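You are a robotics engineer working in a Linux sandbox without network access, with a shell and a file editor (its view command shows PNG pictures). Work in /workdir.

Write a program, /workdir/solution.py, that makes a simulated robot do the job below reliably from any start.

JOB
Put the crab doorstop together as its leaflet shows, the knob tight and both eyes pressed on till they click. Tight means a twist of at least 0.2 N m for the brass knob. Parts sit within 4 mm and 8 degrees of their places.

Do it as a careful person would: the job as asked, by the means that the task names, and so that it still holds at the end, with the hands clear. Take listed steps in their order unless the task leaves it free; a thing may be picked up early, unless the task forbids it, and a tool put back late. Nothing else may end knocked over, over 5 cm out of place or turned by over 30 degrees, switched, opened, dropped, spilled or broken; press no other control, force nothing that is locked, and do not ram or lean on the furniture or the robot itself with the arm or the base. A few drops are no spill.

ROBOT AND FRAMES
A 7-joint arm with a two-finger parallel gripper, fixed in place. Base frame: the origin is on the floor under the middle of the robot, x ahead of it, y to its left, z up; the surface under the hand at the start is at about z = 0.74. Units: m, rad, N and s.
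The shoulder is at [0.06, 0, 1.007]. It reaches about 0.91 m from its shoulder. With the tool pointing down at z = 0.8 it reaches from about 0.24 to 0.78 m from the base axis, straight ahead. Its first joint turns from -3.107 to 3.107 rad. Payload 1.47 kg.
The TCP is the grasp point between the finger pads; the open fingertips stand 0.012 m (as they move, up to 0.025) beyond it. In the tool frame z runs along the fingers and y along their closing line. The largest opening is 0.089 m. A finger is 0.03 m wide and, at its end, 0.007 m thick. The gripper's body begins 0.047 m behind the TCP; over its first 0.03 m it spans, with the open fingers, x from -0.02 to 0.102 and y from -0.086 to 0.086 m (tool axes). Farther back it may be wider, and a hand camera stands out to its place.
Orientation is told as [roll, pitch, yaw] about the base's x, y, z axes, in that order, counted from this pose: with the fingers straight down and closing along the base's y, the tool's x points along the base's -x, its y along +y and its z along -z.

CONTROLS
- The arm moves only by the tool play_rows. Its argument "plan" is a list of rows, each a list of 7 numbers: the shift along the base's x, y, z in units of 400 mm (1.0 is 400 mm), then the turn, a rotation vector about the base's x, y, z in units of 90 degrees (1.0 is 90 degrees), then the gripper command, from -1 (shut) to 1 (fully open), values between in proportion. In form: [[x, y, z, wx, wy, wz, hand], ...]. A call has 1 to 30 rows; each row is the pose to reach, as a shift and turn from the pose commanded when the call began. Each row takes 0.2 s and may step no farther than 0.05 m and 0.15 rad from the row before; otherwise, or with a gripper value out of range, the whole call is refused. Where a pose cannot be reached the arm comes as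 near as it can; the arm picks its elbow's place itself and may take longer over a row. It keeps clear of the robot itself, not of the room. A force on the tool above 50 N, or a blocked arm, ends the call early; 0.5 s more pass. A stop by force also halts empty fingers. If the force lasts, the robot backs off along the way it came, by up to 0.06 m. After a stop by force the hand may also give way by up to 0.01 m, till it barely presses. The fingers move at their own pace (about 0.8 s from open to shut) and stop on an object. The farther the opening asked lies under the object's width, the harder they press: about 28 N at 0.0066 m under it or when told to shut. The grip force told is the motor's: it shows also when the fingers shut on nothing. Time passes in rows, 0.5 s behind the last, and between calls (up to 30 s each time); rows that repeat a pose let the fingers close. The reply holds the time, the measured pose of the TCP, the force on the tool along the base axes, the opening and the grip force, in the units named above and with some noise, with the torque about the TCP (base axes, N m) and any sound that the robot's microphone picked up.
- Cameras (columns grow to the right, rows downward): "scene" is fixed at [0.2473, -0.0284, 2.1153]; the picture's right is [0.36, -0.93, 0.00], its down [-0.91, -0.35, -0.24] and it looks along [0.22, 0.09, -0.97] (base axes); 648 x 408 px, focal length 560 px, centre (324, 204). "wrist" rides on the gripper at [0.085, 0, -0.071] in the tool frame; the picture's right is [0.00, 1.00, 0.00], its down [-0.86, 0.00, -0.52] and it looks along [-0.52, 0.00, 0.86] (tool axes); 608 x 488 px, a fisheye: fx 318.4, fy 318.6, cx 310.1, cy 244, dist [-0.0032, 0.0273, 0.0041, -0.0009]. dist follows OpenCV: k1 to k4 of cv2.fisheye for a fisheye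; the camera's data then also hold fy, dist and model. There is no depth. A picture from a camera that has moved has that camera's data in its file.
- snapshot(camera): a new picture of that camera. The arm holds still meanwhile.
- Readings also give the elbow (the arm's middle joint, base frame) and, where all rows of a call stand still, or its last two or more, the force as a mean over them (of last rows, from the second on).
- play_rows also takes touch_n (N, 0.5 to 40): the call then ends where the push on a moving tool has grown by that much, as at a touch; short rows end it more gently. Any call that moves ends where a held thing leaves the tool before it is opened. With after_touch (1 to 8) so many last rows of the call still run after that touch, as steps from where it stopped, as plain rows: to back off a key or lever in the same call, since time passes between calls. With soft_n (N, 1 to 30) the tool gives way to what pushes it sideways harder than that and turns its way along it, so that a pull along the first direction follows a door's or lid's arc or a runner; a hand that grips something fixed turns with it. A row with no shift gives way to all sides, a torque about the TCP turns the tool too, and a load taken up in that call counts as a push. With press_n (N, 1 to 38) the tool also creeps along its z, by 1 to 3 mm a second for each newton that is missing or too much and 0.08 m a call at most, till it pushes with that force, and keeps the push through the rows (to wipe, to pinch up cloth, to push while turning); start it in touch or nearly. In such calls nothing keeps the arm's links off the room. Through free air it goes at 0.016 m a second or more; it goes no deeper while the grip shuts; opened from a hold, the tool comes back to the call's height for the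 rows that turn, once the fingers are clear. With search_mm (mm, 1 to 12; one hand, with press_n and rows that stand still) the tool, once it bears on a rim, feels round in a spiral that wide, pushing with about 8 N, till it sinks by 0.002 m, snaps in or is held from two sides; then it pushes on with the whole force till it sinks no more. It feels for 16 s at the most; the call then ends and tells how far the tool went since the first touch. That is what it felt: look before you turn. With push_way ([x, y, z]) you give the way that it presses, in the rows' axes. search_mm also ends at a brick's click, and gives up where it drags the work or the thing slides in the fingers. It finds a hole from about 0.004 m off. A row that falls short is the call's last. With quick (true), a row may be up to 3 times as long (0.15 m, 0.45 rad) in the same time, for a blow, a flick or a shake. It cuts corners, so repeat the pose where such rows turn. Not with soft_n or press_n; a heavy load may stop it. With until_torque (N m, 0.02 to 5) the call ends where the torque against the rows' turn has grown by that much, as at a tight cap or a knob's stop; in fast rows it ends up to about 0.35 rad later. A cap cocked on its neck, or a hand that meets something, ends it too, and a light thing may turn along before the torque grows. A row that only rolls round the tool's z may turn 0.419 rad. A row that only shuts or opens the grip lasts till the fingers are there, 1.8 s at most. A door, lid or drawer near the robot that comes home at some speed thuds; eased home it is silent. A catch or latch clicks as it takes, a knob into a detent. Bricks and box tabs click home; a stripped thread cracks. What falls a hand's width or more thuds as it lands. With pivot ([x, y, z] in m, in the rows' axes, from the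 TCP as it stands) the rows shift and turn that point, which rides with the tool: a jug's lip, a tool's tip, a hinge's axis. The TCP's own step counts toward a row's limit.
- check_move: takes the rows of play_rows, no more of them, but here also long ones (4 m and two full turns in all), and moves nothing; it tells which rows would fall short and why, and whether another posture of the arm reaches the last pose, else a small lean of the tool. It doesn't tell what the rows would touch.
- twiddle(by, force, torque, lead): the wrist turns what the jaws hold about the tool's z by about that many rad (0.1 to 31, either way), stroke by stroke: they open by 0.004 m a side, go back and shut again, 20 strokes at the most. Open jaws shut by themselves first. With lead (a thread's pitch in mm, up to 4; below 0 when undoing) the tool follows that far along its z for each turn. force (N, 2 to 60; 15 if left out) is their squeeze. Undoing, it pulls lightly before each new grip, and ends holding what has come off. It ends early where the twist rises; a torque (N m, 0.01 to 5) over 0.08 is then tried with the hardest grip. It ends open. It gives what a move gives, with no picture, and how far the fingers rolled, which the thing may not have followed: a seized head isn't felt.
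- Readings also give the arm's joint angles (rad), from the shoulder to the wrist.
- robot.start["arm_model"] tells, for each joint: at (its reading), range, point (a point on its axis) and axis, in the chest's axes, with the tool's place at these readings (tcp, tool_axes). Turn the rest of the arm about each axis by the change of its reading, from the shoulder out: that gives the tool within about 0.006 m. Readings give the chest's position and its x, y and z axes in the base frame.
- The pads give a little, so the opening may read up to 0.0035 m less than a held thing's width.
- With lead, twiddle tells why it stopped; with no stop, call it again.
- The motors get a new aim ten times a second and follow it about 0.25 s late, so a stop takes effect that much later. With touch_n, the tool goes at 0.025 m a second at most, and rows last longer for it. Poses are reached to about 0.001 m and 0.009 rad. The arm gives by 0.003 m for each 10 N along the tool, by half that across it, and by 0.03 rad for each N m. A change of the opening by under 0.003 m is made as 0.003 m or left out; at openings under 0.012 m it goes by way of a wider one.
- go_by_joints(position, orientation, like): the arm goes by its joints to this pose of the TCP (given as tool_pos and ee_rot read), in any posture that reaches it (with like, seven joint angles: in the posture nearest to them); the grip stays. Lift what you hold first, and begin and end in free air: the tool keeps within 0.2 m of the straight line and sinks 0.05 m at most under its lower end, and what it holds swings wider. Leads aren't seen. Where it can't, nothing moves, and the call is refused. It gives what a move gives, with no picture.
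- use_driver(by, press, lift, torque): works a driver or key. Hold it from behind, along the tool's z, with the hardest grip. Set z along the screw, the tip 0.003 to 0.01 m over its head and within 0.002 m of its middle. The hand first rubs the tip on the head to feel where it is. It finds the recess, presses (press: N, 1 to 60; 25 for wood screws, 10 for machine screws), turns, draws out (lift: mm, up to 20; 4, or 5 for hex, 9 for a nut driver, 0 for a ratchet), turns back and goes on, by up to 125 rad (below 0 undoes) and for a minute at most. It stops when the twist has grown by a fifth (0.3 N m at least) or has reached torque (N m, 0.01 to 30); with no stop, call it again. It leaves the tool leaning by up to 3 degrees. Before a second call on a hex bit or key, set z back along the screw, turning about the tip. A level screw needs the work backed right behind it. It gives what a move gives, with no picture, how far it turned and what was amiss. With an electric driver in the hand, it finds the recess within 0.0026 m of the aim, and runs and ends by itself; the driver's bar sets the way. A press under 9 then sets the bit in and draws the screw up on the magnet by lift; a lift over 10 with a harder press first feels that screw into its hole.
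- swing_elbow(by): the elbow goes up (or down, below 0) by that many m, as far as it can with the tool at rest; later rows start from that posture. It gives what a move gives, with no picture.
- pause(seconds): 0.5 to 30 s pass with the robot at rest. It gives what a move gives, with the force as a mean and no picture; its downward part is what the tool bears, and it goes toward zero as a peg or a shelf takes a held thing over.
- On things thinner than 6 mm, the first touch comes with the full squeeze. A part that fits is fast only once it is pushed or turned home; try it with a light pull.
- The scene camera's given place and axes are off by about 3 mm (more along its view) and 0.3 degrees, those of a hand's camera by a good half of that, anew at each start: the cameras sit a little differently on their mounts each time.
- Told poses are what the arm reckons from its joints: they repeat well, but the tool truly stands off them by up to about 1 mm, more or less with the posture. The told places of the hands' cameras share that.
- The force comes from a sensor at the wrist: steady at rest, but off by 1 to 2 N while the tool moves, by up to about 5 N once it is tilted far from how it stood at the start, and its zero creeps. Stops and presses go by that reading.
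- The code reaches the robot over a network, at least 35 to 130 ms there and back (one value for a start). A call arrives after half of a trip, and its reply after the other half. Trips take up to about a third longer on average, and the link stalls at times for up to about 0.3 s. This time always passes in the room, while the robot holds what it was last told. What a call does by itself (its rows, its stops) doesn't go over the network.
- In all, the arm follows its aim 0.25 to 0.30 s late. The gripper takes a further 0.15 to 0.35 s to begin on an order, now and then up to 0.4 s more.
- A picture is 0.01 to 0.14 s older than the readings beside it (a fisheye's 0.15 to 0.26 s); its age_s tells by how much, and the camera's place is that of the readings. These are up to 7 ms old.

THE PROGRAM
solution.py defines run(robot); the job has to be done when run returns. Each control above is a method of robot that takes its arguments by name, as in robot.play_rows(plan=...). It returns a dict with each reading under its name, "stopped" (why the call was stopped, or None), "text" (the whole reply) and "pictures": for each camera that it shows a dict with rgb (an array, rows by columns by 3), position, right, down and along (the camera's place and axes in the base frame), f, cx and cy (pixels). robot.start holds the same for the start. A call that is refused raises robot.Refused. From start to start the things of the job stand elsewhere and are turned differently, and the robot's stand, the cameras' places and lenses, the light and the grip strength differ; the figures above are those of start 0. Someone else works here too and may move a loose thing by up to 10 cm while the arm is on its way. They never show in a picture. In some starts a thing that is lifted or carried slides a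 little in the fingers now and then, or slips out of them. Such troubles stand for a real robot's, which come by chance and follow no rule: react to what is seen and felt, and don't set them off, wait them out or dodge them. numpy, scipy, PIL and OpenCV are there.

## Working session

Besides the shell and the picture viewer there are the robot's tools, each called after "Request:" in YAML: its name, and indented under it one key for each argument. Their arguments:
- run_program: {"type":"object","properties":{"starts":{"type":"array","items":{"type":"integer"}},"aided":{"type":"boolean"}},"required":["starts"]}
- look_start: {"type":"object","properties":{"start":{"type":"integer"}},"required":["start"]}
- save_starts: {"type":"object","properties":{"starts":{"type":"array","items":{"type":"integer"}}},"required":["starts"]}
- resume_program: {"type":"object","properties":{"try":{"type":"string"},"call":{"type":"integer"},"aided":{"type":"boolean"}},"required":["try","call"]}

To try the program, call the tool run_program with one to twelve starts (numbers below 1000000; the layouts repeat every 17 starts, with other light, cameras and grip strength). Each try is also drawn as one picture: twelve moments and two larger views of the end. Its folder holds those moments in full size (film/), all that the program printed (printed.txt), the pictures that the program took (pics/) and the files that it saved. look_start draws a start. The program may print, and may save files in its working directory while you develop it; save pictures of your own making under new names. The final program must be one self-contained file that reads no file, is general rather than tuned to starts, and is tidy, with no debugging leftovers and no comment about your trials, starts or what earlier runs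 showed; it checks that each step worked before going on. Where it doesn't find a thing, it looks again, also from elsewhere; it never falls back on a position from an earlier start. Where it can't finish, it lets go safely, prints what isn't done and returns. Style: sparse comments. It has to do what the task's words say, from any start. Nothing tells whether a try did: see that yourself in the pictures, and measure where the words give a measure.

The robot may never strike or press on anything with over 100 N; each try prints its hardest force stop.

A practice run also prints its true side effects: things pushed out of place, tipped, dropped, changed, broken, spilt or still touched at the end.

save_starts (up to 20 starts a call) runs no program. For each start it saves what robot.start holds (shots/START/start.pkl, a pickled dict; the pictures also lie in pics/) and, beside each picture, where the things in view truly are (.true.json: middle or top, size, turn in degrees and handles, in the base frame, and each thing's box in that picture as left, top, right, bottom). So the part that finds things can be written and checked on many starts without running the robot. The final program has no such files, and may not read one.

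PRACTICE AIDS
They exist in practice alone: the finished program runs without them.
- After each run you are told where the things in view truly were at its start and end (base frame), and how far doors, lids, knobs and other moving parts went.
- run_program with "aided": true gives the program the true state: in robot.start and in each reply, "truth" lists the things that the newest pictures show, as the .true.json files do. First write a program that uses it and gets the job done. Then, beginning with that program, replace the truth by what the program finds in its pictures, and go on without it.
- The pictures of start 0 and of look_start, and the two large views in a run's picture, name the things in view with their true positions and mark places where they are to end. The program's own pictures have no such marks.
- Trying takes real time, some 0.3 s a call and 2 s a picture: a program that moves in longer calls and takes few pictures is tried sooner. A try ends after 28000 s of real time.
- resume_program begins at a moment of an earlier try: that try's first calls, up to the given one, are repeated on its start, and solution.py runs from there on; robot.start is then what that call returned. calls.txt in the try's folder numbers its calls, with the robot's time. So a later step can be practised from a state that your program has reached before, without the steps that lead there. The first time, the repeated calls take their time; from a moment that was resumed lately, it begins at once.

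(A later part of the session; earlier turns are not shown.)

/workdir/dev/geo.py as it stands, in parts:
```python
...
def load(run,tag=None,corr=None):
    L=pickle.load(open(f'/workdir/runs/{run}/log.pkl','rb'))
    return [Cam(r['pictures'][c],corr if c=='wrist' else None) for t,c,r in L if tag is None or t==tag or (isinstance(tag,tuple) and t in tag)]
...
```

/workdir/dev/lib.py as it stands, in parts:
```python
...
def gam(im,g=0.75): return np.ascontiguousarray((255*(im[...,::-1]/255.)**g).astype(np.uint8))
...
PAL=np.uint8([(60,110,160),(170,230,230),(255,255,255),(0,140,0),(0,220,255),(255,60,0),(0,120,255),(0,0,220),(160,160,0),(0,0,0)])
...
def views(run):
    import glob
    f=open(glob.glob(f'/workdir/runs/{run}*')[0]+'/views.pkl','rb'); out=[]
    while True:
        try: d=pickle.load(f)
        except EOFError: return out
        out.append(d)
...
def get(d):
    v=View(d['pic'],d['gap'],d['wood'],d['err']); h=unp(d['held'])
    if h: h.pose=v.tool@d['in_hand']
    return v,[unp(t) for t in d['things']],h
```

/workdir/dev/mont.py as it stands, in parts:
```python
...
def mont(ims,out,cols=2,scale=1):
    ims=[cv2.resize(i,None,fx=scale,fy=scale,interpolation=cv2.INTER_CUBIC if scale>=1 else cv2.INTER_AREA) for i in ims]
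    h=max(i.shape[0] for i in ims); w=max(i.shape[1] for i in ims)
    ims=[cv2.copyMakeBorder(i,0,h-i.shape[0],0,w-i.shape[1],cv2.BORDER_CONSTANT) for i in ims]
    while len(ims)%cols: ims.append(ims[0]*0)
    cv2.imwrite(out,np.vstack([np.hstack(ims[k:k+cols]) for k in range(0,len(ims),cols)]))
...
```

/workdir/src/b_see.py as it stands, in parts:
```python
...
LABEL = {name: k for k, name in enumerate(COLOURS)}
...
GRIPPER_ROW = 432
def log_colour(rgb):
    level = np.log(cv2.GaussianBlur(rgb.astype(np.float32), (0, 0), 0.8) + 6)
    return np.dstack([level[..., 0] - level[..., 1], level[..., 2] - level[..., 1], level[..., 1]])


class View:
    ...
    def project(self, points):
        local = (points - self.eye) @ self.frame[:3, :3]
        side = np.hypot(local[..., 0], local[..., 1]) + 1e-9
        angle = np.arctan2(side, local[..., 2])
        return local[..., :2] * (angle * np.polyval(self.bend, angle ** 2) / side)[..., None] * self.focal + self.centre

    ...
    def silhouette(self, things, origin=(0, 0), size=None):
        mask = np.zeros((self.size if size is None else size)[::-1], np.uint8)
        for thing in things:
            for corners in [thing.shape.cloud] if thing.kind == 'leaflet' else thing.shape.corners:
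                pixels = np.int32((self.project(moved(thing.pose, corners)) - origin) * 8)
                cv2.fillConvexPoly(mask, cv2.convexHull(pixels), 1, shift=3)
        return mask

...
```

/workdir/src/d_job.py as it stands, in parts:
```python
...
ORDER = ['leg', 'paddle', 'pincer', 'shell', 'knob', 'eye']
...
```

```bash
cd /workdir; cat dev/dev.py dev/lib.py dev/build.py dev/s.sh dev/res.py dev/x.py dev/t8.py dev/truthjob.py dev/lay.py; ls runs; ls v | tail -20
```

```text
# dev logging: trace.txt, views.pkl
import pickle, time, traceback, os
np.set_printoptions(precision=2, suppress=True, linewidth=220)
_T = open('trace.txt', 'w') if not globals().get('OFFLINE') else None
_S = {'n': 0, 'job': None, 'depth': 0, 'clock': 0, 'calls': 0}
def say(*a):
    if _T: print(f"[{_S['calls']:3d} {_S['clock']:5.0f}]" + ' ' * _S['depth'], *a, file=_T, flush=True)
    else: print(*a)
def six(T): return np.r_[T[:3, 3], Rotation.from_matrix(T[:3, :3]).as_rotvec() / DEG]
def short(a):
    if isinstance(a, Thing): return f'{a.kind}{six(a.pose).round(1).tolist()}'.replace(' ', '')
    if isinstance(a, np.ndarray) and a.shape == (4, 4): return str(six(a).round(1).tolist()).replace(' ', '')
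    if isinstance(a, Grip): return f'grip(w{a.width},lean{a.lean},yaw{heading(a.pose @ FINGERS_DOWN):.0f})'
    if isinstance(a, (str, int, bool)): return str(a)
    if isinstance(a, float): return f'{a:.2f}'
    return ''
def traced(cls, name):
    f = getattr(cls, name)
    def g(self, *a, **k):
        say(name, *map(short, a)); _S['depth'] += 1
        try:
            r = f(self, *a, **k)
            if r is not None and short(r): say('->', short(r))
            return r
        except Trouble as e:
            if not hasattr(e, 'said'): e.said = 1; say('TROUBLE', e)
            raise
        finally: _S['depth'] -= 1
    setattr(cls, name, g)
for _n in TRACED if 'TRACED' in globals() else 'begin survey mount pick shift lower confirm best_belly_place tighten press_home stand_up recover set_down slide_belly'.split():
    if hasattr(Job, _n): traced(Job, _n)
_look, _locate, _find_parts, _cal = Job.look, locate, Job.find_parts, calibrate
def _pack(t): return (t.kind, t.pose.copy(), t.seat) if t else None
def look(self, tool=None):
    v = _look(self, tool); v.n = _S['n']; _S['n'] += 1
    if _T:
        with open('views.pkl', 'ab') as f:
            pickle.dump(dict(pic=_S['pic'], gap=self.arm.gap, wood=self.wood, err=self.mount_error, things=[_pack(t) for t in self.things()],
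                             held=_pack(self.held), in_hand=self.in_hand, truth=_S.get('truth'), call=_S['calls']), f)
    return v
Job.look = look
def locate(view, thing, others, spread, about=None, **k):
    r = _locate(view, thing, others, spread, about, **k)
    import sys
    who = sys._getframe(1).f_code.co_name
    if who == 'recognise': who = sys._getframe(2).f_code.co_name
    if who not in ('spot', 'find_parts', 'calibrate', '<listcomp>'):
        ab = pose(*thing.pose[:3, 3], rz=heading(thing.pose)) if about is None else about
        say(f"v{getattr(view, 'n', '')} {who} {short(r)} d", six(inv(ab) @ r.pose @ inv(thing.pose) @ ab), 'shows', np.array(view.shows(r, others)), len(view.edges(r, others)))
    return r
def calibrate(views, belly):
    e, b = _cal(views, belly); say('mount error', six(e), 'belly', six(b)); return e, b
def find_parts(self, views):
    _find_parts(self, views); say('found', ' '.join(short(t) for t in self.things() if t.seat is None))
Job.find_parts = find_parts
class _Robot:
    def __init__(s, r): s._r = r; s.start = r.start; s.Refused = r.Refused
    def __getattr__(s, n):
        f = getattr(s._r, n)
        def g(**k):
            r = f(**k); _S['calls'] += 1; _S['clock'] = r.get('clock', _S['clock'])
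            if n == 'snapshot': _S['pic'] = r['pictures'][k['camera']]; _S['truth'] = r.get('truth')
            extra = [l for l in r['text'].split('\n') if not l.startswith(('clock', 'tool_pos', 'ee_rot', 'ft_', 'finger_gap', 'grasp_force', 'joint', 'elbow', 'chest', 'mean force', 'taken', 'stops so far'))]
            opts = {a: b for a, b in k.items() if a not in ('plan', 'seconds', 'camera')}
            if n == 'pause' and not extra: return r
            if extra or opts:
                say(n, opts, 'z %.1f' % (r['tool_pos'][2] * 1e3 - TABLE), 'F', np.array(r['ft_force']), 'Tz', r['ft_torque'][2], 'gap', r['finger_gap'], ' | '.join(extra).replace('the force on the tool changed by as much as was asked', 'touch').split('; the commanded pose')[0][:420])
            j = r.get('joint angles') or r.get('joint_angles')
            if j is not None and abs(j[6]) > 3.05: say('J7', j)
            return r
        return g
_run = run
def run(robot):
    t = time.process_time()
    try: _run(_Robot(robot))
    except Exception:
        say(traceback.format_exc()); print(traceback.format_exc()[-600:])
    say('cpu', round(time.process_time() - t))
import pickle,sys,time
exec(''.join(open('/workdir/src/'+f).read() for f in ('a_geo.py','b_see.py','c_arm.py','d_job.py')),globals())
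from mont import mont
np.set_printoptions(precision=2,suppress=True,linewidth=200)
def gam(im,g=0.75): return np.ascontiguousarray((255*(im[...,::-1]/255.)**g).astype(np.uint8))
def oldviews(run,tags,gap=89,err=np.eye(4)):
    L=pickle.load(open(f'/workdir/runs/{run}/log.pkl','rb'))
    wood=np.median(log_colour(L[0][2]['pictures']['wrist']['rgb'])[60:290,150:460,:2].reshape(-1,2),0)
    return [View(r['pictures']['wrist'],gap,wood,err) for t,c,r in L if t in tags],[r.get('truth') for t,c,r in L if t in tags]
def draw(view,things,others=(),scale=2,crop=False):
    im=cv2.resize(gam(view.rgb),None,fx=scale,fy=scale,interpolation=cv2.INTER_CUBIC); A=[]
    for t in things:
        e=view.edges(t,[o for o in list(others)+list(things) if o is not t])
        if not len(e): continue
        e=moved(t.pose,e); off=view.measure(e,2)[3]; uv=view.project(np.array([[.8,.2],[.5,.5],[.2,.8]])@e); A.append(uv.reshape(-1,2))
        for qs,o in zip((uv+.5)*scale-.5,off):
            for q in qs: cv2.circle(im,tuple(int(x) for x in q.round()),1 if scale>2 else 0,(0,255,0) if abs(o)<1.1 else (255,0,255),-1)
    if crop and A:
        A=np.vstack(A); a=np.maximum(A.min(0)-12,0)*scale; b=(A.max(0)+12)*scale; im=im[int(a[1]):int(b[1]),int(a[0]):int(b[0])]
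    return im
PAL=np.uint8([(60,110,160),(170,230,230),(255,255,255),(0,140,0),(0,220,255),(255,60,0),(0,120,255),(0,0,220),(160,160,0),(0,0,0)])
TN={'walking leg':'leg','swimming paddle':'paddle','pincer':'pincer','carapace':'shell','brass knob':'knob','crab eye':'eye','crab belly':'belly'}
OFFLINE=True
exec(open('/workdir/dev/dev.py').read(),globals())
def views(run):
    import glob
    f=open(glob.glob(f'/workdir/runs/{run}*')[0]+'/views.pkl','rb'); out=[]
    while True:
        try: d=pickle.load(f)
        except EOFError: return out
        out.append(d)
def unp(t):
    if t is None: return None
    x=Thing(t[0],t[1]); x.seat=t[2]; return x
def get(d):
    v=View(d['pic'],d['gap'],d['wood'],d['err']); h=unp(d['held'])
    if h: h.pose=v.tool@d['in_hand']
    return v,[unp(t) for t in d['things']],h
import sys
s=''.join(open('/workdir/src/'+f).read() for f in ('a_geo.py','b_see.py','c_arm.py','d_job.py'))
for extra in sys.argv[1:]: s+='\n\n'+open(f'/workdir/dev/{extra}.py').read()
open('/workdir/solution.py','w').write(s); compile(s,'solution.py','exec'); print(len(s.split('\n')),'lines')
#!/bin/bash
# summary of a run's traces
for d in /workdir/runs/$1*; do echo "== $(basename $d)"; grep -E "TROUBLE|Traceback|Error|shift|slide_belly|stand_up|J7|heard|cpu|out of reach|left the|leaves" $d/trace.txt | cut -c1-${2:-170} | head -${3:-30}; tail -2 $d/printed.txt | cut -c1-200; done
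def restore(robot, run_, k=-1):
    import glob
    f = open(glob.glob(f'/workdir/runs/{run_}*')[0] + '/views.pkl', 'rb'); V = []
    try:
        while True: V.append(pickle.load(f))
    except EOFError: pass
    d = V[k]
    if 'finger_gap' not in robot.start: robot.start = robot.pause(seconds=0.5)
    j = Job(robot); j.wood, j.mount_error = d['wood'], d['err']; j.arm.opening = j.arm.gap
    for kind, T, seat in d['things']:
        t = Thing(kind, T)
        if kind == 'belly': j.belly = t; j.belly_home = T
        elif kind == 'leaflet': j.leaflet = t
        elif kind == 'board': j.boards.append(t)
        else:
            j.parts.append(t)
            for kk, s in STEPS:
                if kk == kind and norm((j.belly.pose @ s - T)[:3, 3]) < 4: t.seat = s
    j.overview = [(v, (v.labels == 0) | (cv2.dilate(v.silhouette([Thing(a, b) for a, b, c in V[6]['things'] if a != 'leaflet']), np.ones((9, 9))) > 0))
                  for v in [View(x['pic'], x['gap'], j.wood, j.mount_error) for x in V[:3]]]
    return j
def tr(r, name):
    return [(t['centre'], t['yaw'], t['tilt']) for t in r.get('truth', []) if t['name'] == name]
TNAME = {'leg': 'walking leg', 'paddle': 'swimming paddle', 'pincer': 'pincer', 'shell': 'carapace', 'knob': 'brass knob', 'eye': 'crab eye'}
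def _run(robot):
    j = Job(robot); a = j.arm; a.unfold(); j.recover()
    rng = np.random.default_rng(int(j.leaflet.pose[0, 3] * 100))
    for lean, az in ((55, 0), (55, 90), (55, 180), (55, 270)):
        t = pack(np.r_[550, 0, 60, lean * math.cos(az * DEG), lean * math.sin(az * DEG), 180]); rows = between(a.aim, t)[::-3][::-1]
        r = robot._r.check_move(plan=[[*map(float, (row[:3, 3] - a.aim[:3, 3]) / 400), *map(float, Rotation.from_matrix(row[:3, :3] @ a.aim[:3, :3].T).as_rotvec() / (90 * DEG)), 1] for row in rows])
        say(lean, az, t[:3, 2], {k: v for k, v in r.items() if k != 'truth'})
    def all_truth():
        return [t for t in _S['truth']]
    log = []
    for kind in ('leg', 'pincer', 'paddle', 'leg', 'eye', 'knob', 'leg', 'pincer', 'paddle', 'eye', 'shell'):
        try:
            parts = [p for p in j.loose() if p.kind == kind]; part = parts[rng.integers(len(parts))]
            grip = next(g for g in grips(kind) if j.fits(part, part.pose, g)); j.pick(part, grip)
            seats = [s for k, s in STEPS if k == kind]; goal = j.goal(kind, seats[rng.integers(len(seats))], grip) @ grip.pose
            top = [raised(e, 125 - e[2, 3]) for e in (a.aim, goal)]
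            rows = [drawn_in(r) for r in between(a.aim, top[0], 30) + between(*top)][:29]; k = rng.integers(2, len(rows) - 1)
            plan = [[*map(float, (row[:3, 3] - a.aim[:3, 3]) / 400), *map(float, Rotation.from_matrix(row[:3, :3] @ a.aim[:3, :3].T).as_rotvec() / (90 * DEG)), -1 if i < k - 1 else 1] for i, row in enumerate(rows[:k + 2])]
            a.note(robot.play_rows(plan=plan), True); j.held = None; j.parts.remove(part); a.grip(89); j.withdraw()
            n0 = _S['n']; seen = []
            for tool in LOOKOUTS:
                j.look(tool); seen += [t for t in _S['truth'] if t['name'] == TNAME[kind]]
            known = [p.middle for p in j.parts if p.kind == kind] + [c for k_, c, *_ in log if k_ == kind]
            cs = [np.array(t['centre']) * 1000 - (0, 0, 740) for t in seen]
            i = max(range(len(cs)), key=lambda i: min([norm(cs[i] - m) for m in known] + [999])); c = cs[i]
            say('dropped', kind, k, len(rows), seen[i])
            for yaw in (70, 180, 290):
                tool = drawn_in(pose(*c[:2], 135, rz=yaw + bearing(pose(*c))) @ pose(40) @ FINGERS_DOWN)
                while clearance(hand(tool, 89), j.things(), 10) < 10: tool = pose(-10) @ tool
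                j.look(tool)
            log.append((kind, c, n0, seen[i])); pickle.dump(log, open('drops.pkl', 'wb'))
        except (Trouble, StopIteration, ValueError) as e:
            say('skip', kind, e); j.withdraw()
exec(open("lib.py").read())
import sys
for run in sys.argv[1:]:
    V=views(run); log=pickle.load(open(f'/workdir/runs/{run}/drops.pkl','rb')); strays=[]; ims=[]
    for kind,c,n0,t in log:
        far=[get(V[n0+k])[0] for k in range(3)]; close=[get(V[n0+3+k])[0] for k in range(3)]; things=get(V[n0+3])[1]
        others=things+strays
        P=[(p,sz) for v in far for p,sz in patches(v,kind,others)]
        near=min(P,key=lambda q:norm(q[0]-c))[0] if P else c
        t0=time.time(); m,th=seek(close,kind,near,others)
        if th is None: print(kind,'NONE'); continue
        print(f"{kind:7s} patches {len(P)} near {norm((near-c)[:2]):.0f} merit {m:.2f} err {(th.middle-c).round(1)} tilt {tilt(th.pose):.0f}/{t['tilt']} yaw {heading(th.pose):.0f}/{t['yaw']}",np.array([v.shows(th,others)[0] for v in close]),f'{time.time()-t0:.0f}s')
        im=draw(close[1],[th],others,2,True); k=240/max(im.shape[:2]); im=cv2.resize(im,None,fx=k,fy=k,interpolation=cv2.INTER_AREA); ims.append(cv2.copyMakeBorder(im,0,242-im.shape[0],0,242-im.shape[1],0))
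        strays.append(th)
    mont(ims,f'../v/{run}.png',5,1)
from lay import things as _th
class R: start=dict(finger_gap=.089,ee_rot=[0,0,0],tool_pos=[.45,0,1])
def truthjob(s):
    j=Job(R); j.belly=Thing('belly',pose(720,40,rz=-90)); j.belly_home=j.belly.pose; j.foreign=[]
    for t in _th(s):
        k=TN.get(t['name']); c=np.array(t['centre'])*1000-(0,0,740)
        if k and k!='belly':
            sh=shape_of(k); j.parts.append(Thing(k,pose(*c,rz=t['yaw'])@pose(*-sh.middle)))
        elif t['name']=='crab leaflet': j.leaflet=Thing('leaflet',pose(*c[:2],rz=t['yaw']+90)@pose(-93))
        elif t['name']!='crab belly' and t['name']!='peg board': j.foreign.append(t)
    for side in (1,-1):
        L=[p for p in j.parts if p.kind in LIMBS and np.sign(p.pose[1,3]-40)==side]
        if len(L)==5: j.boards.append(Thing('board',pose(*np.mean([p.pose[:2,3] for p in L],0),rz=heading(L[0].pose))))
        else: print('  board?',s,side,len(L))
    return j
import json,glob,numpy as np,cv2,math
from mont import mont
D=math.pi/180
def things(s):
    T={}
    for f in glob.glob(f'/workdir/shots/{s}/pics/*.true.json'):
        j=json.load(open(f)); j=j if isinstance(j,list) else j.get('things',j)
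        for t in j:
            c=t.get('centre') or t.get('middle')
            T[(t['name'],round(c[0],2),round(c[1],2))]=t
    return list(T.values())
PEG=[(34,-40,-62,104),(59,-23,-25,85),(67,1,2,85),(57,25,28,85),(33,40,60,82)]
if __name__=='__main__':
  ims=[]
  for s in range(17):
    im=np.full((560,400,3),255,np.uint8); k=650
    px=lambda p:np.int32(np.round(np.c_[(1.0-np.array(p)[:,0])*k,(0.47-np.array(p)[:,1])*k]))[:,::-1]
    im=np.full((400,560,3),255,np.uint8)
    def rect(c,yaw,a0,a1,b):
        u=np.array([math.cos(yaw*D),math.sin(yaw*D)]); v=np.array([-u[1],u[0]]); c=np.array(c[:2])
        return [c+u*a0-v*b,c+u*a1-v*b,c+u*a1+v*b,c+u*a0+v*b]
    row=[]
    for t in things(s):
        c=t['centre']; z=t['size']; n=t['name']
        col={'walking leg':(255,0,0),'pincer':(0,0,255),'swimming paddle':(0,140,255),'carapace':(0,120,0),'brass knob':(0,200,200),'crab eye':(0,0,0)}.get(n,(120,120,120))
        cv2.polylines(im,[px(rect(c,t['yaw'],-z[0]/2,z[0]/2,z[1]/2))],True,col,1)
        if n not in('walking leg','pincer','swimming paddle'): row.append(f"{n.split()[-1][:4]}({c[0]:.3f},{c[1]:.3f},{t['yaw']:.0f})")
        if n=='walking leg' and False: pass
    for x,y,a,L in PEG:
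        for sg in (1,-1):
            cv2.fillPoly(im,[px(rect([.72+y/1e3,.04-sg*x/1e3],(a if sg>0 else 180-a)-90,-.008,L/1e3,.006))],(200,0,200))
    cv2.putText(im,str(s),(5,20),0,0.7,(0,0,0)); ims.append(im); print(s,' '.join(sorted(row)))
  mont(ims,'../v/a.png',4,0.85)
002_start0
003_start0
004_start4
005_start4
006_start0
006_start1
006_start2
006_start3
006_start4
006_start5
007_start1
008_start2
009_start2
010_start2
011_start2
012_start0
012_start1
012_start3
013_start5
013_start8
013_start9
013_start5.png
013_start8.png
013_start9.png
a.png
b.png
c.png
sc0.png
sc1.png
sc2.png
```

View /workdir/start0/pics/000_scene.png

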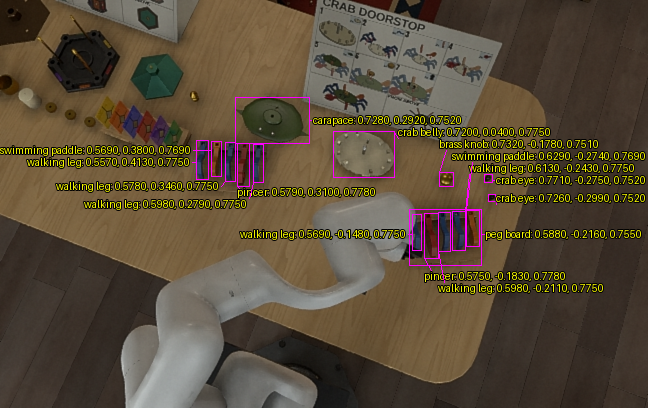

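```bash
cd /workdir/dev; python -c "
import cv2,numpy as np
a=[cv2.imread(f'../v/013_start{s}.png') for s in (5,8,9)]
w=max(x.shape[1] for x in a)
cv2.imwrite('../v/a.png',np.vstack([cv2.copyMakeBorder(x,0,4,0,w-x.shape[1],0) for x in a]))
print([x.shape for x in a])"; grep -h -E "dropped|skip" ../runs/013*/trace.txt | cut -c1-260
```

```text
[(484, 1210, 3), (484, 1210, 3), (484, 1210, 3)]
[ 43    77] dropped leg 15 22 {'name': 'walking leg', 'centre': [0.692, 0.133, 0.747], 'size': [0.093, 0.016, 0.058], 'yaw': 173.0, 'tilt': 90, 'foot_top_z': [0.738, 0.757]}
[ 74   125] dropped pincer 7 10 {'name': 'pincer', 'centre': [0.649, 0.065, 0.757], 'size': [0.112, 0.016, 0.064], 'yaw': 117.0, 'tilt': 79, 'foot_top_z': [0.733, 0.781]}
[105   175] dropped paddle 12 27 {'name': 'swimming paddle', 'centre': [0.6, -0.175, 0.784], 'size': [0.09, 0.016, 0.046], 'yaw': -147.0, 'tilt': 54, 'foot_top_z': [0.735, 0.834]}
[136   225] dropped leg 13 19 {'name': 'walking leg', 'centre': [0.742, 0.179, 0.757], 'size': [0.093, 0.016, 0.058], 'yaw': -180.0, 'tilt': 90, 'foot_top_z': [0.749, 0.765]}
[167   271] dropped eye 4 10 {'name': 'crab eye', 'centre': [0.635, -0.005, 0.747], 'size': [0.016, 0.016, 0.025], 'yaw': -122.0, 'tilt': 85, 'foot_top_z': [0.736, 0.758]}
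[196   315] dropped knob 5 8 {'name': 'brass knob', 'centre': [0.682, -0.137, 0.752], 'size': [0.032, 0.032, 0.023], 'yaw': -34.0, 'tilt': 167, 'foot_top_z': [0.736, 0.767]}
[227   362] dropped leg 7 23 {'name': 'walking leg', 'centre': [0.55, -0.228, 0.762], 'size': [0.093, 0.016, 0.058], 'yaw': 155.0, 'tilt': 92, 'foot_top_z': [0.742, 0.782]}
[258   410] dropped pincer 7 11 {'name': 'pincer', 'centre': [0.613, 0.101, 0.759], 'size': [0.112, 0.016, 0.064], 'yaw': -166.0, 'tilt': 81, 'foot_top_z': [0.734, 0.785]}
[288   455] dropped paddle 2 19 {'name': 'swimming paddle', 'centre': [0.543, 0.258, 0.769], 'size': [0.09, 0.016, 0.046], 'yaw': -149.0, 'tilt': 0, 'foot_top_z': [0.746, 0.791]}
[298   475] skip eye the arm stopped: out of reach
[323   510] dropped shell 5 8 {'name': 'carapace', 'centre': [0.749, 0.165, 0.769], 'size': [0.208, 0.115, 0.025], 'yaw': -83.0, 'tilt': 13, 'foot_top_z': [0.73, 0.808]}
[ 49    89] dropped leg 12 15 {'name': 'walking leg', 'centre': [0.66, 0.058, 0.76], 'size': [0.093, 0.016, 0.058], 'yaw': -164.0, 'tilt': 97, 'foot_top_z': [0.734, 0.787]}
[ 80   136] dropped pincer 6 10 {'name': 'pincer', 'centre': [0.615, 0.081, 0.748], 'size': [0.112, 0.016, 0.064], 'yaw': 175.0, 'tilt': 90, 'foot_top_z': [0.739, 0.756]}
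[111   189] dropped paddle 19 24 {'name': 'swimming paddle', 'centre': [0.738, 0.0, 0.775], 'size': [0.09, 0.016, 0.046], 'yaw': 84.0, 'tilt': 140, 'foot_top_z': [0.744, 0.805]}
[142   237] dropped leg 2 20 {'name': 'walking leg', 'centre': [0.603, -0.099, 0.775], 'size': [0.093, 0.016, 0.058], 'yaw': -169.0, 'tilt': 0, 'foot_top_z': [0.746, 0.803]}
[152   256] skip eye the arm stopped: out of reach
[177   289] dropped knob 5 9 {'name': 'brass knob', 'centre': [0.791, -0.214, 0.751], 'size': [0.032, 0.032, 0.023], 'yaw': -58.0, 'tilt': 0, 'foot_top_z': [0.74, 0.763]}
[181   298] skip knob the arm stopped: out of reach
[206   335] dropped leg 13 17 {'name': 'walking leg', 'centre': [0.69, 0.045, 0.777], 'size': [0.093, 0.016, 0.058], 'yaw': 96.0, 'tilt': 43, 'foot_top_z': [0.745, 0.809]}
[237   382] dropped pincer 4 6 {'name': 'pincer', 'centre': [0.609, -0.121, 0.778], 'size': [0.112, 0.016, 0.064], 'yaw': -164.0, 'tilt': 0, 'foot_top_z': [0.746, 0.809]}
[268   431] dropped paddle 9 23 {'name': 'swimming paddle', 'centre': [0.669, 0.248, 0.759], 'size': [0.09, 0.016, 0.046], 'yaw': 84.0, 'tilt': 15, 'foot_top_z': [0.725, 0.792]}
[278   451] skip eye the arm stopped: out of reach
[303   486] dropped shell 4 9 {'name': 'carapace', 'centre': [0.748, 0.208, 0.76], 'size': [0.208, 0.115, 0.025], 'yaw': -93.0, 'tilt': 6, 'foot_top_z': [0.735, 0.786]}
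[ 43    71] dropped leg 5 19 {'name': 'walking leg', 'centre': [0.593, 0.136, 0.775], 'size': [0.093, 0.016, 0.058], 'yaw': -172.0, 'tilt': 0, 'foot_top_z': [0.746, 0.803]}
[ 72   114] dropped pincer 2 8 {'name': 'pincer', 'centre': [0.551, 0.08, 0.758], 'size': [0.112, 0.016, 0.064], 'yaw': 177.0, 'tilt': 104, 'foot_top_z': [0.736, 0.78]}
[103   160] dropped paddle 5 20 {'name': 'swimming paddle', 'centre': [0.571, -0.168, 0.769], 'size': [0.09, 0.016, 0.046], 'yaw': -164.0, 'tilt': 6, 'foot_top_z': [0.746, 0.793]}
[134   207] dropped leg 7 11 {'name': 'walking leg', 'centre': [0.656, 0.102, 0.752], 'size': [0.093, 0.016, 0.058], 'yaw': -146.0, 'tilt': 104, 'foot_top_z': [0.733, 0.77]}
[144   227] skip eye the arm stopped: out of reach
[169   259] dropped knob 2 8 {'name': 'brass knob', 'centre': [0.754, -0.135, 0.751], 'size': [0.032, 0.032, 0.023], 'yaw': -72.0, 'tilt': 0, 'foot_top_z': [0.74, 0.763]}
[200   310] dropped leg 11 16 {'name': 'walking leg', 'centre': [0.642, -0.041, 0.747], 'size': [0.093, 0.016, 0.058], 'yaw': -75.0, 'tilt': 90, 'foot_top_z': [0.738, 0.757]}
[231   356] dropped pincer 4 7 {'name': 'pincer', 'centre': [0.495, -0.022, 0.756], 'size': [0.112, 0.016, 0.064], 'yaw': -107.0, 'tilt': 113, 'foot_top_z': [0.727, 0.785]}
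[260   401] dropped paddle 2 26 {'name': 'swimming paddle', 'centre': [0.513, 0.22, 0.769], 'size': [0.09, 0.016, 0.046], 'yaw': -154.0, 'tilt': 0, 'foot_top_z': [0.746, 0.791]}
[291   447] dropped eye 2 10 {'name': 'crab eye', 'centre': [0.816, -0.214, 0.747], 'size': [0.016, 0.016, 0.025], 'yaw': 149.0, 'tilt': 85, 'foot_top_z': [0.736, 0.758]}
[295   456] skip eye the arm stopped: out of reach
[320   490] dropped shell 3 9 {'name': 'carapace', 'centre': [0.718, 0.279, 0.752], 'size': [0.208, 0.115, 0.025], 'yaw': -106.0, 'tilt': 0, 'foot_top_z': [0.74, 0.765]}
```

View /workdir/v/a.png

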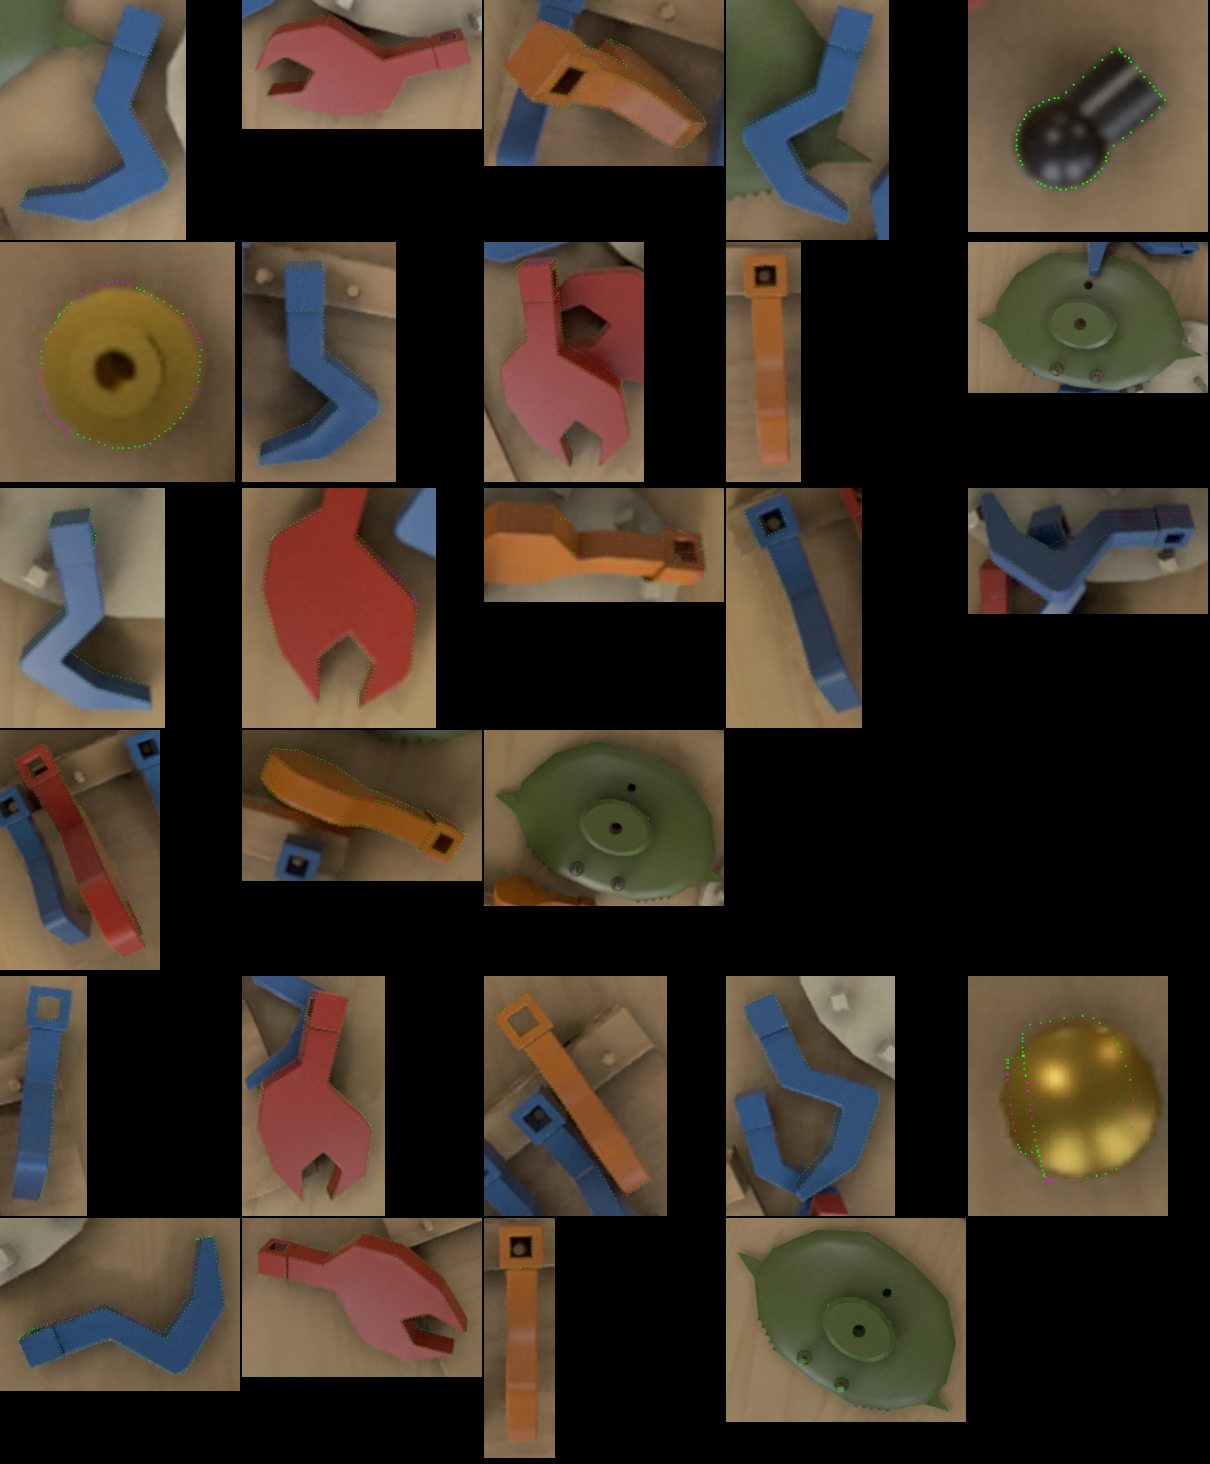

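```bash
cd /workdir; grep -h twiddle runs/0*/trace.txt | cut -c1-520 | head -8; grep -n -B2 -A12 "lower" runs/012_start3/trace.txt | grep -E "play_rows|->|track" | tail -14 | cut -c1-200; python - <<'E'
import pickle
s=pickle.load(open('shots/0/start.pkl','rb')); print(s.keys()); print(s['arm_model'])
E
```

```text
[ 16   416] twiddle {'by': 3, 'lead': 1.25} z 88.2 F [ 0.   0.1 -0.5] Tz 0.0 gap 0.0467 fingers rolled: 3.002 | strokes: 3
[ 19   448] twiddle {'by': 6.3, 'lead': 1.25} z 86.0 F [ 0.   0.  -0.5] Tz 0.01 gap 0.0467 fingers rolled: 6.301 | strokes: 4
[ 22   503] twiddle {'by': 12, 'lead': 1.25} z 82.7 F [ 0.2 -0.1 -0.3] Tz 0.01 gap 0.0465 fingers rolled: 12.008 | strokes: 6
[ 25   589] twiddle {'by': 25, 'lead': 1.25, 'torque': 0.3} z 80.5 F [-0.1  0.3 -0.2] Tz 0.0 gap 0.0449 fingers rolled: 16.528 | strokes: 9 | stopped: the twist at the wrist rose to the torque asked for
[ 28   603] twiddle {'by': 25, 'lead': 1.25, 'torque': 0.3} z 80.1 F [ 0.1  0.1 -0.3] Tz 0.01 gap 0.0481 fingers rolled: 0.0 | strokes: 2 | stopped: the twist at the wrist rose to the torque asked for
[283   521]   twiddle {'by': 31, 'lead': 1.25, 'torque': 0.3} z 87.3 F [-0.2  0.3 -0.2] Tz 0.01 gap 0.0464 fingers rolled: 18.5 | strokes: 7
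[284   585]   twiddle {'by': 20, 'lead': 1.25, 'torque': 0.3} z 83.0 F [ 0.   0.1 -0.3] Tz 0.0 gap 0.0451 fingers rolled: 15.882 | strokes: 6
[285   655]   twiddle {'by': -31, 'lead': -1.25, 'torque': 1} z 87.6 F [-0.1  0.2 -0.5] Tz 0.0 gap 0.0451 fingers rolled: -17.977 | strokes: 6
20-[ 43    80]   v9 track_crab belly[708.7,42.3,-0.0,-0.0,0.0,-90.6] d [-0.11 -0.3  -0.03 -0.   -0.   -0.01] shows [0.88 0.99] 122
21-[ 47    85]   play_rows {'touch_n': 5} z 49.2 F [-0.7 -0.3 -0.3] Tz 0.01 gap 0.012 stopped in row 7: touch
22-[ 47    85]   -> 9.15
24-[ 51    89]   v10 track_held leg[686.4,-15.7,45.4,0.2,-0.5,-115.2] d [-0.15 -0.11  0.09 -0.01  0.03  0.18] shows [1.   0.75] 30
25-[ 51    89]   v10 track_crab belly[709.0,42.3,-0.0,-0.0,-0.0,-90.6] d [-0.02  0.31 -0.01 -0.   -0.   -0.03] shows [0.87 0.99] 148
26-[ 55    94]   play_rows {'touch_n': 5} z 49.6 F [-0.7 -0.4  0.5] Tz 0.02 gap 0.012 stopped in row 7: touch
27-[ 55    94]   -> 9.52
29-[ 59    98]   v11 track_held leg[686.4,-16.2,44.9,-0.0,-0.2,-115.4] d [-0.18 -0.06  0.12 -0.01  0.04  0.11] shows [1.   0.78] 30
30-[ 59    98]   v11 track_crab belly[708.7,42.2,-0.1,-0.0,0.0,-90.6] d [ 0.12 -0.29 -0.07 -0.   -0.    0.03] shows [0.86 0.98] 147
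31-[ 63   104]   play_rows {'touch_n': 5} z 49.5 F [-0.6 -0.5 -0.6] Tz 0.03 gap 0.012 stopped in row 8: touch
32-[ 63   104]   -> 9.06
36-[ 75   118]   v13 track_crab belly[708.1,42.4,0.3,0.0,-0.0,-90.5] d [-0.24 -0.65  0.27  0.   -0.    0.08] shows [0.78 0.99] 227
39-[ 87   137]   v18 track_held leg[625.2,-15.6,28.8,16.0,0.3,179.2] d [-1.03 -0.08 -0.85 -0.    0.1   0.03] shows [0.72 0.92] 29
40-[ 87   137]   v18 track_held leg[626.0,-15.6,29.7,7.2,0.3,179.8] d [-1.65 -0.06  1.49 -0.03  5.69  0.  ] shows [0.86 0.95] 29
dict_keys(['stopped', 'text', 'clock', 'tool_pos', 'ee_rot', 'ft_force', 'ft_torque', 'finger_gap', 'grasp_force', 'joint angles', 'elbow', 'chest position', 'chest axes', 'pictures', 'arm_model'])
{'at': [-1.66138, -0.85905, 1.10148, 2.10836, 0.74229, 1.53118, 2.35393], 'range': [[-3.05433, 3.05433], [-2.02458, 2.05949], [-3.05433, 3.05433], [-0.05236, 3.15905], [-3.05433, 3.05433], [-1.65806, 3.10669], [-3.05433, 3.05433]], 'point': [[0.06, 0.0, 0.0], [0.06, 0.0, 0.0], [0.0801, 0.221, 0.1914], [0.1253, 0.2013, 0.2094], [0.4055, -0.0059, 0.2526], [0.4055, -0.0059, 0.2526], [0.4591, -0.0597, 0.1556]], 'axis': [[0.0, 0.0, 1.0], [0.9959, -0.0905, 0.0], [0.0685, 0.7541, 0.6531], [0.5031, 0.5392, -0.6754], [0.7049, -0.7081, -0.0403], [0.7087, 0.7055, 0.0001], [-0.0004, 0.0005, -1.0]], 'slides': [False, False, False, False, False, False, False], 'tcp': [0.459, -0.0597, 0.0058], 'tool_axes': [[-1.0, 0.0, 0.0004], [0.0, 1.0, 0.0005], [-0.0004, 0.0005, -1.0]]}
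```

```bash
cd /workdir/dev; cat > t9.py <<'E'
exec(open("lib.py").read())
ims=[]
for run,idx in (('013_start5',(2,5)),('013_start8',(0,2,4,5)),('013_start9',(4,))):
    V=views(run); log=pickle.load(open(f'/workdir/runs/{run}/drops.pkl','rb'))
    for i in idx:
        kind,c,n0,t=log[i]; row=[]
        for k in range(3):
            v=get(V[n0+3+k])[0]; p=v.project(c).astype(int); r=45 if kind=='knob' else 100
            for im in (gam(v.rgb),PAL[v.labels]):
                im=cv2.copyMakeBorder(im,200,200,200,200,0)[p[1]+200-r:p[1]+200+r,p[0]+200-r:p[0]+200+r]; ims.append(cv2.resize(im,(170,170),interpolation=cv2.INTER_AREA))
mont(ims,'../v/a.png',6,1)
E
python t9.py
```

```text
(no output)
```

View /workdir/v/a.png

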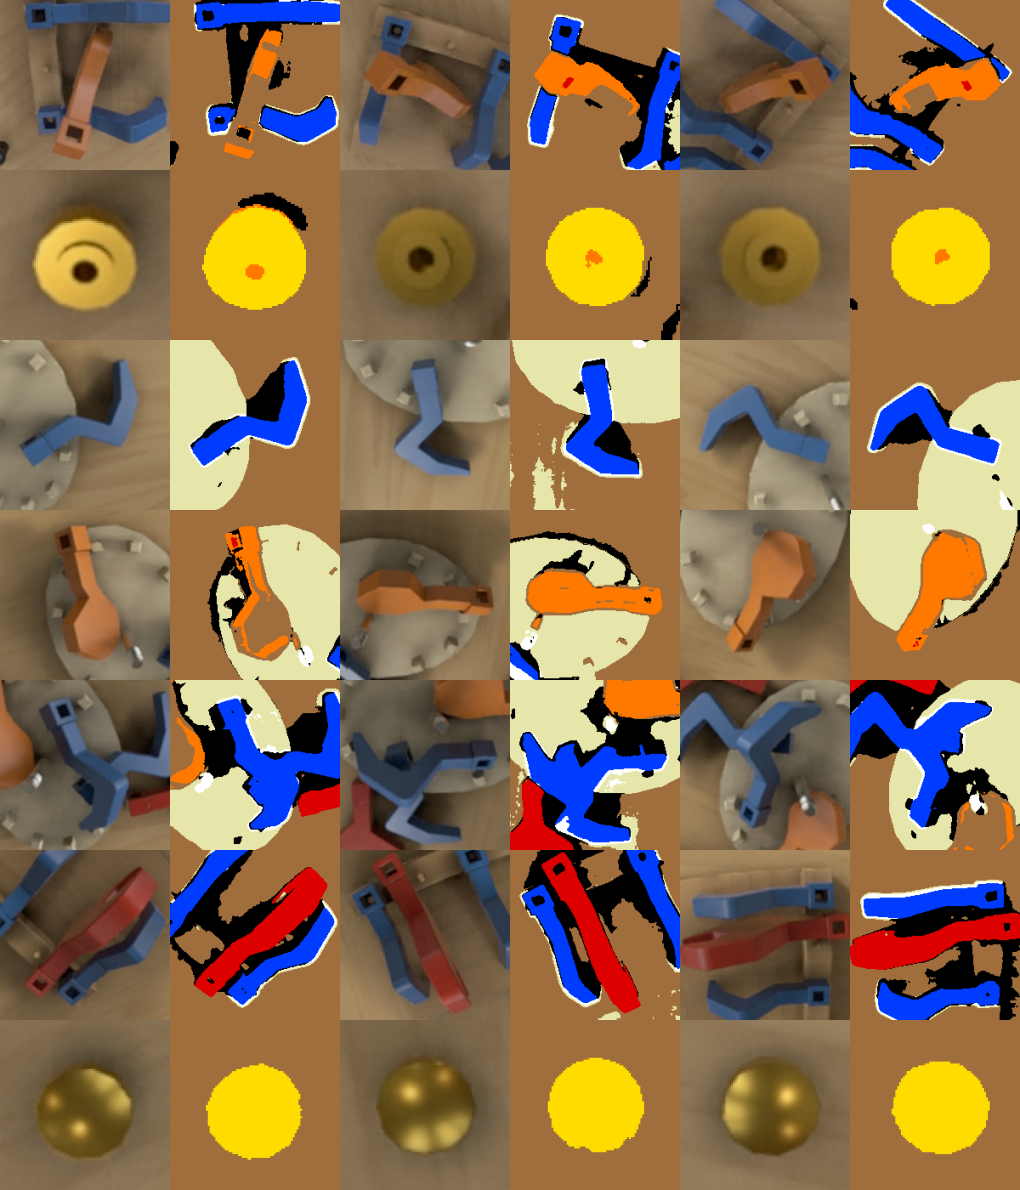

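```bash
cd /workdir/dev; cat > t10.py <<'E'
exec(open("lib.py").read())
# chroma of pixels inside known parts that get the wrong label, and of real wood
import collections
S=collections.defaultdict(list)
for run in ('013_start5','013_start8','013_start9','012_start0','012_start1','012_start3','008_start2'):
    V=views(run)
    for d in V[7::3]:
        v,things,h=get(d)
        col=log_colour(v.rgb); ch=col[...,:2]-d['wood']; lev=np.percentile(col[...,2][v.labels==0],70); dark=lev-col[...,2]
        block=v.silhouette([v.fingers]+([h] if h else []))>0; block[GRIPPER_ROW:]=1
        sil={k:v.silhouette([t for t in things if t.kind==k])>0 for k in ORDER+['belly','leaflet']}
        for k in ORDER:
            m=(cv2.erode(np.uint8(sil[k]),np.ones((7,7)))>0)&~block&~(cv2.dilate(np.uint8(np.any([sil[o] for o in sil if o!=k and o!='belly'],0)),np.ones((7,7)))>0)
            S[k].append(np.c_[ch[m],dark[m],v.labels[m]][::5])
        m=(v.labels==0)&~block&~(cv2.dilate(np.uint8(np.any(list(sil.values()),0)),np.ones((15,15)))>0); S['wood'].append(np.c_[ch[m],dark[m],v.labels[m]][::50])
for k,a in S.items():
    a=np.vstack(a); w=a[a[:,3]==0]
    print(k,len(a),'right %.3f'%np.mean(a[:,3]==LABEL[k]),'as',{n:round(float(np.mean(a[:,3]==i)),3) for n,i in LABEL.items() if np.mean(a[:,3]==i)>.005 and n!=k})
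    if len(w)>20: print('   woodlike pct1,10,50,90,99', np.percentile(w[:,:3],(1,10,50,90,99),0).T.round(2).tolist())
    if k=='wood': b=w[w[:,2]<0.05]; print('   bright wood',np.percentile(b[:,:2],(0.1,1,50,99,99.9),0).T.round(2).tolist())
E
python t10.py
```

```text
leg 103008 right 0.861 as {'wood': 0.017, 'belly': 0.012, 'paper': 0.017, 'eye': 0.089}
   woodlike pct1,10,50,90,99 [[-0.03, -0.02, 0.01, 0.09, 0.33], [-0.16, -0.03, 0.01, 0.06, 0.13], [-0.08, -0.01, 0.36, 0.66, 0.79]]
paddle 29724 right 0.837 as {'wood': 0.124, 'belly': 0.012, 'eye': 0.018}
   woodlike pct1,10,50,90,99 [[-0.01, 0.05, 0.28, 0.34, 0.36], [-0.25, -0.19, -0.08, 0.03, 0.17], [-0.06, 0.07, 0.29, 0.65, 0.77]]
pincer 58845 right 0.919 as {'wood': 0.024, 'belly': 0.008, 'leg': 0.013, 'eye': 0.031}
   woodlike pct1,10,50,90,99 [[-0.02, -0.01, 0.03, 0.32, 0.4], [-0.07, -0.03, 0.02, 0.2, 0.35], [-0.09, -0.04, 0.37, 0.72, 0.79]]
shell 140379 right 0.869 as {'belly': 0.094, 'leg': 0.017, 'eye': 0.009}
   woodlike pct1,10,50,90,99 [[-0.1, -0.0, 0.01, 0.02, 0.22], [-0.33, -0.03, -0.01, 0.0, 0.03], [-0.04, 0.02, 0.12, 0.55, 0.77]]
knob 5894 right 0.979 as {'wood': 0.02}
   woodlike pct1,10,50,90,99 [[-0.09, -0.06, -0.03, 0.04, 0.09], [-0.4, -0.39, -0.33, -0.25, -0.13], [-0.66, -0.57, -0.25, 0.38, 0.61]]
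eye 2349 right 0.980 as {'paper': 0.02}
wood 352057 right 1.000 as {}
   woodlike pct1,10,50,90,99 [[-0.04, -0.03, -0.01, 0.02, 0.07], [-0.09, -0.03, 0.01, 0.04, 0.07], [-0.14, -0.06, 0.04, 0.32, 0.68]]
   bright wood [[-0.05, -0.04, -0.01, 0.02, 0.03], [-0.05, -0.03, 0.01, 0.07, 0.08]]
```

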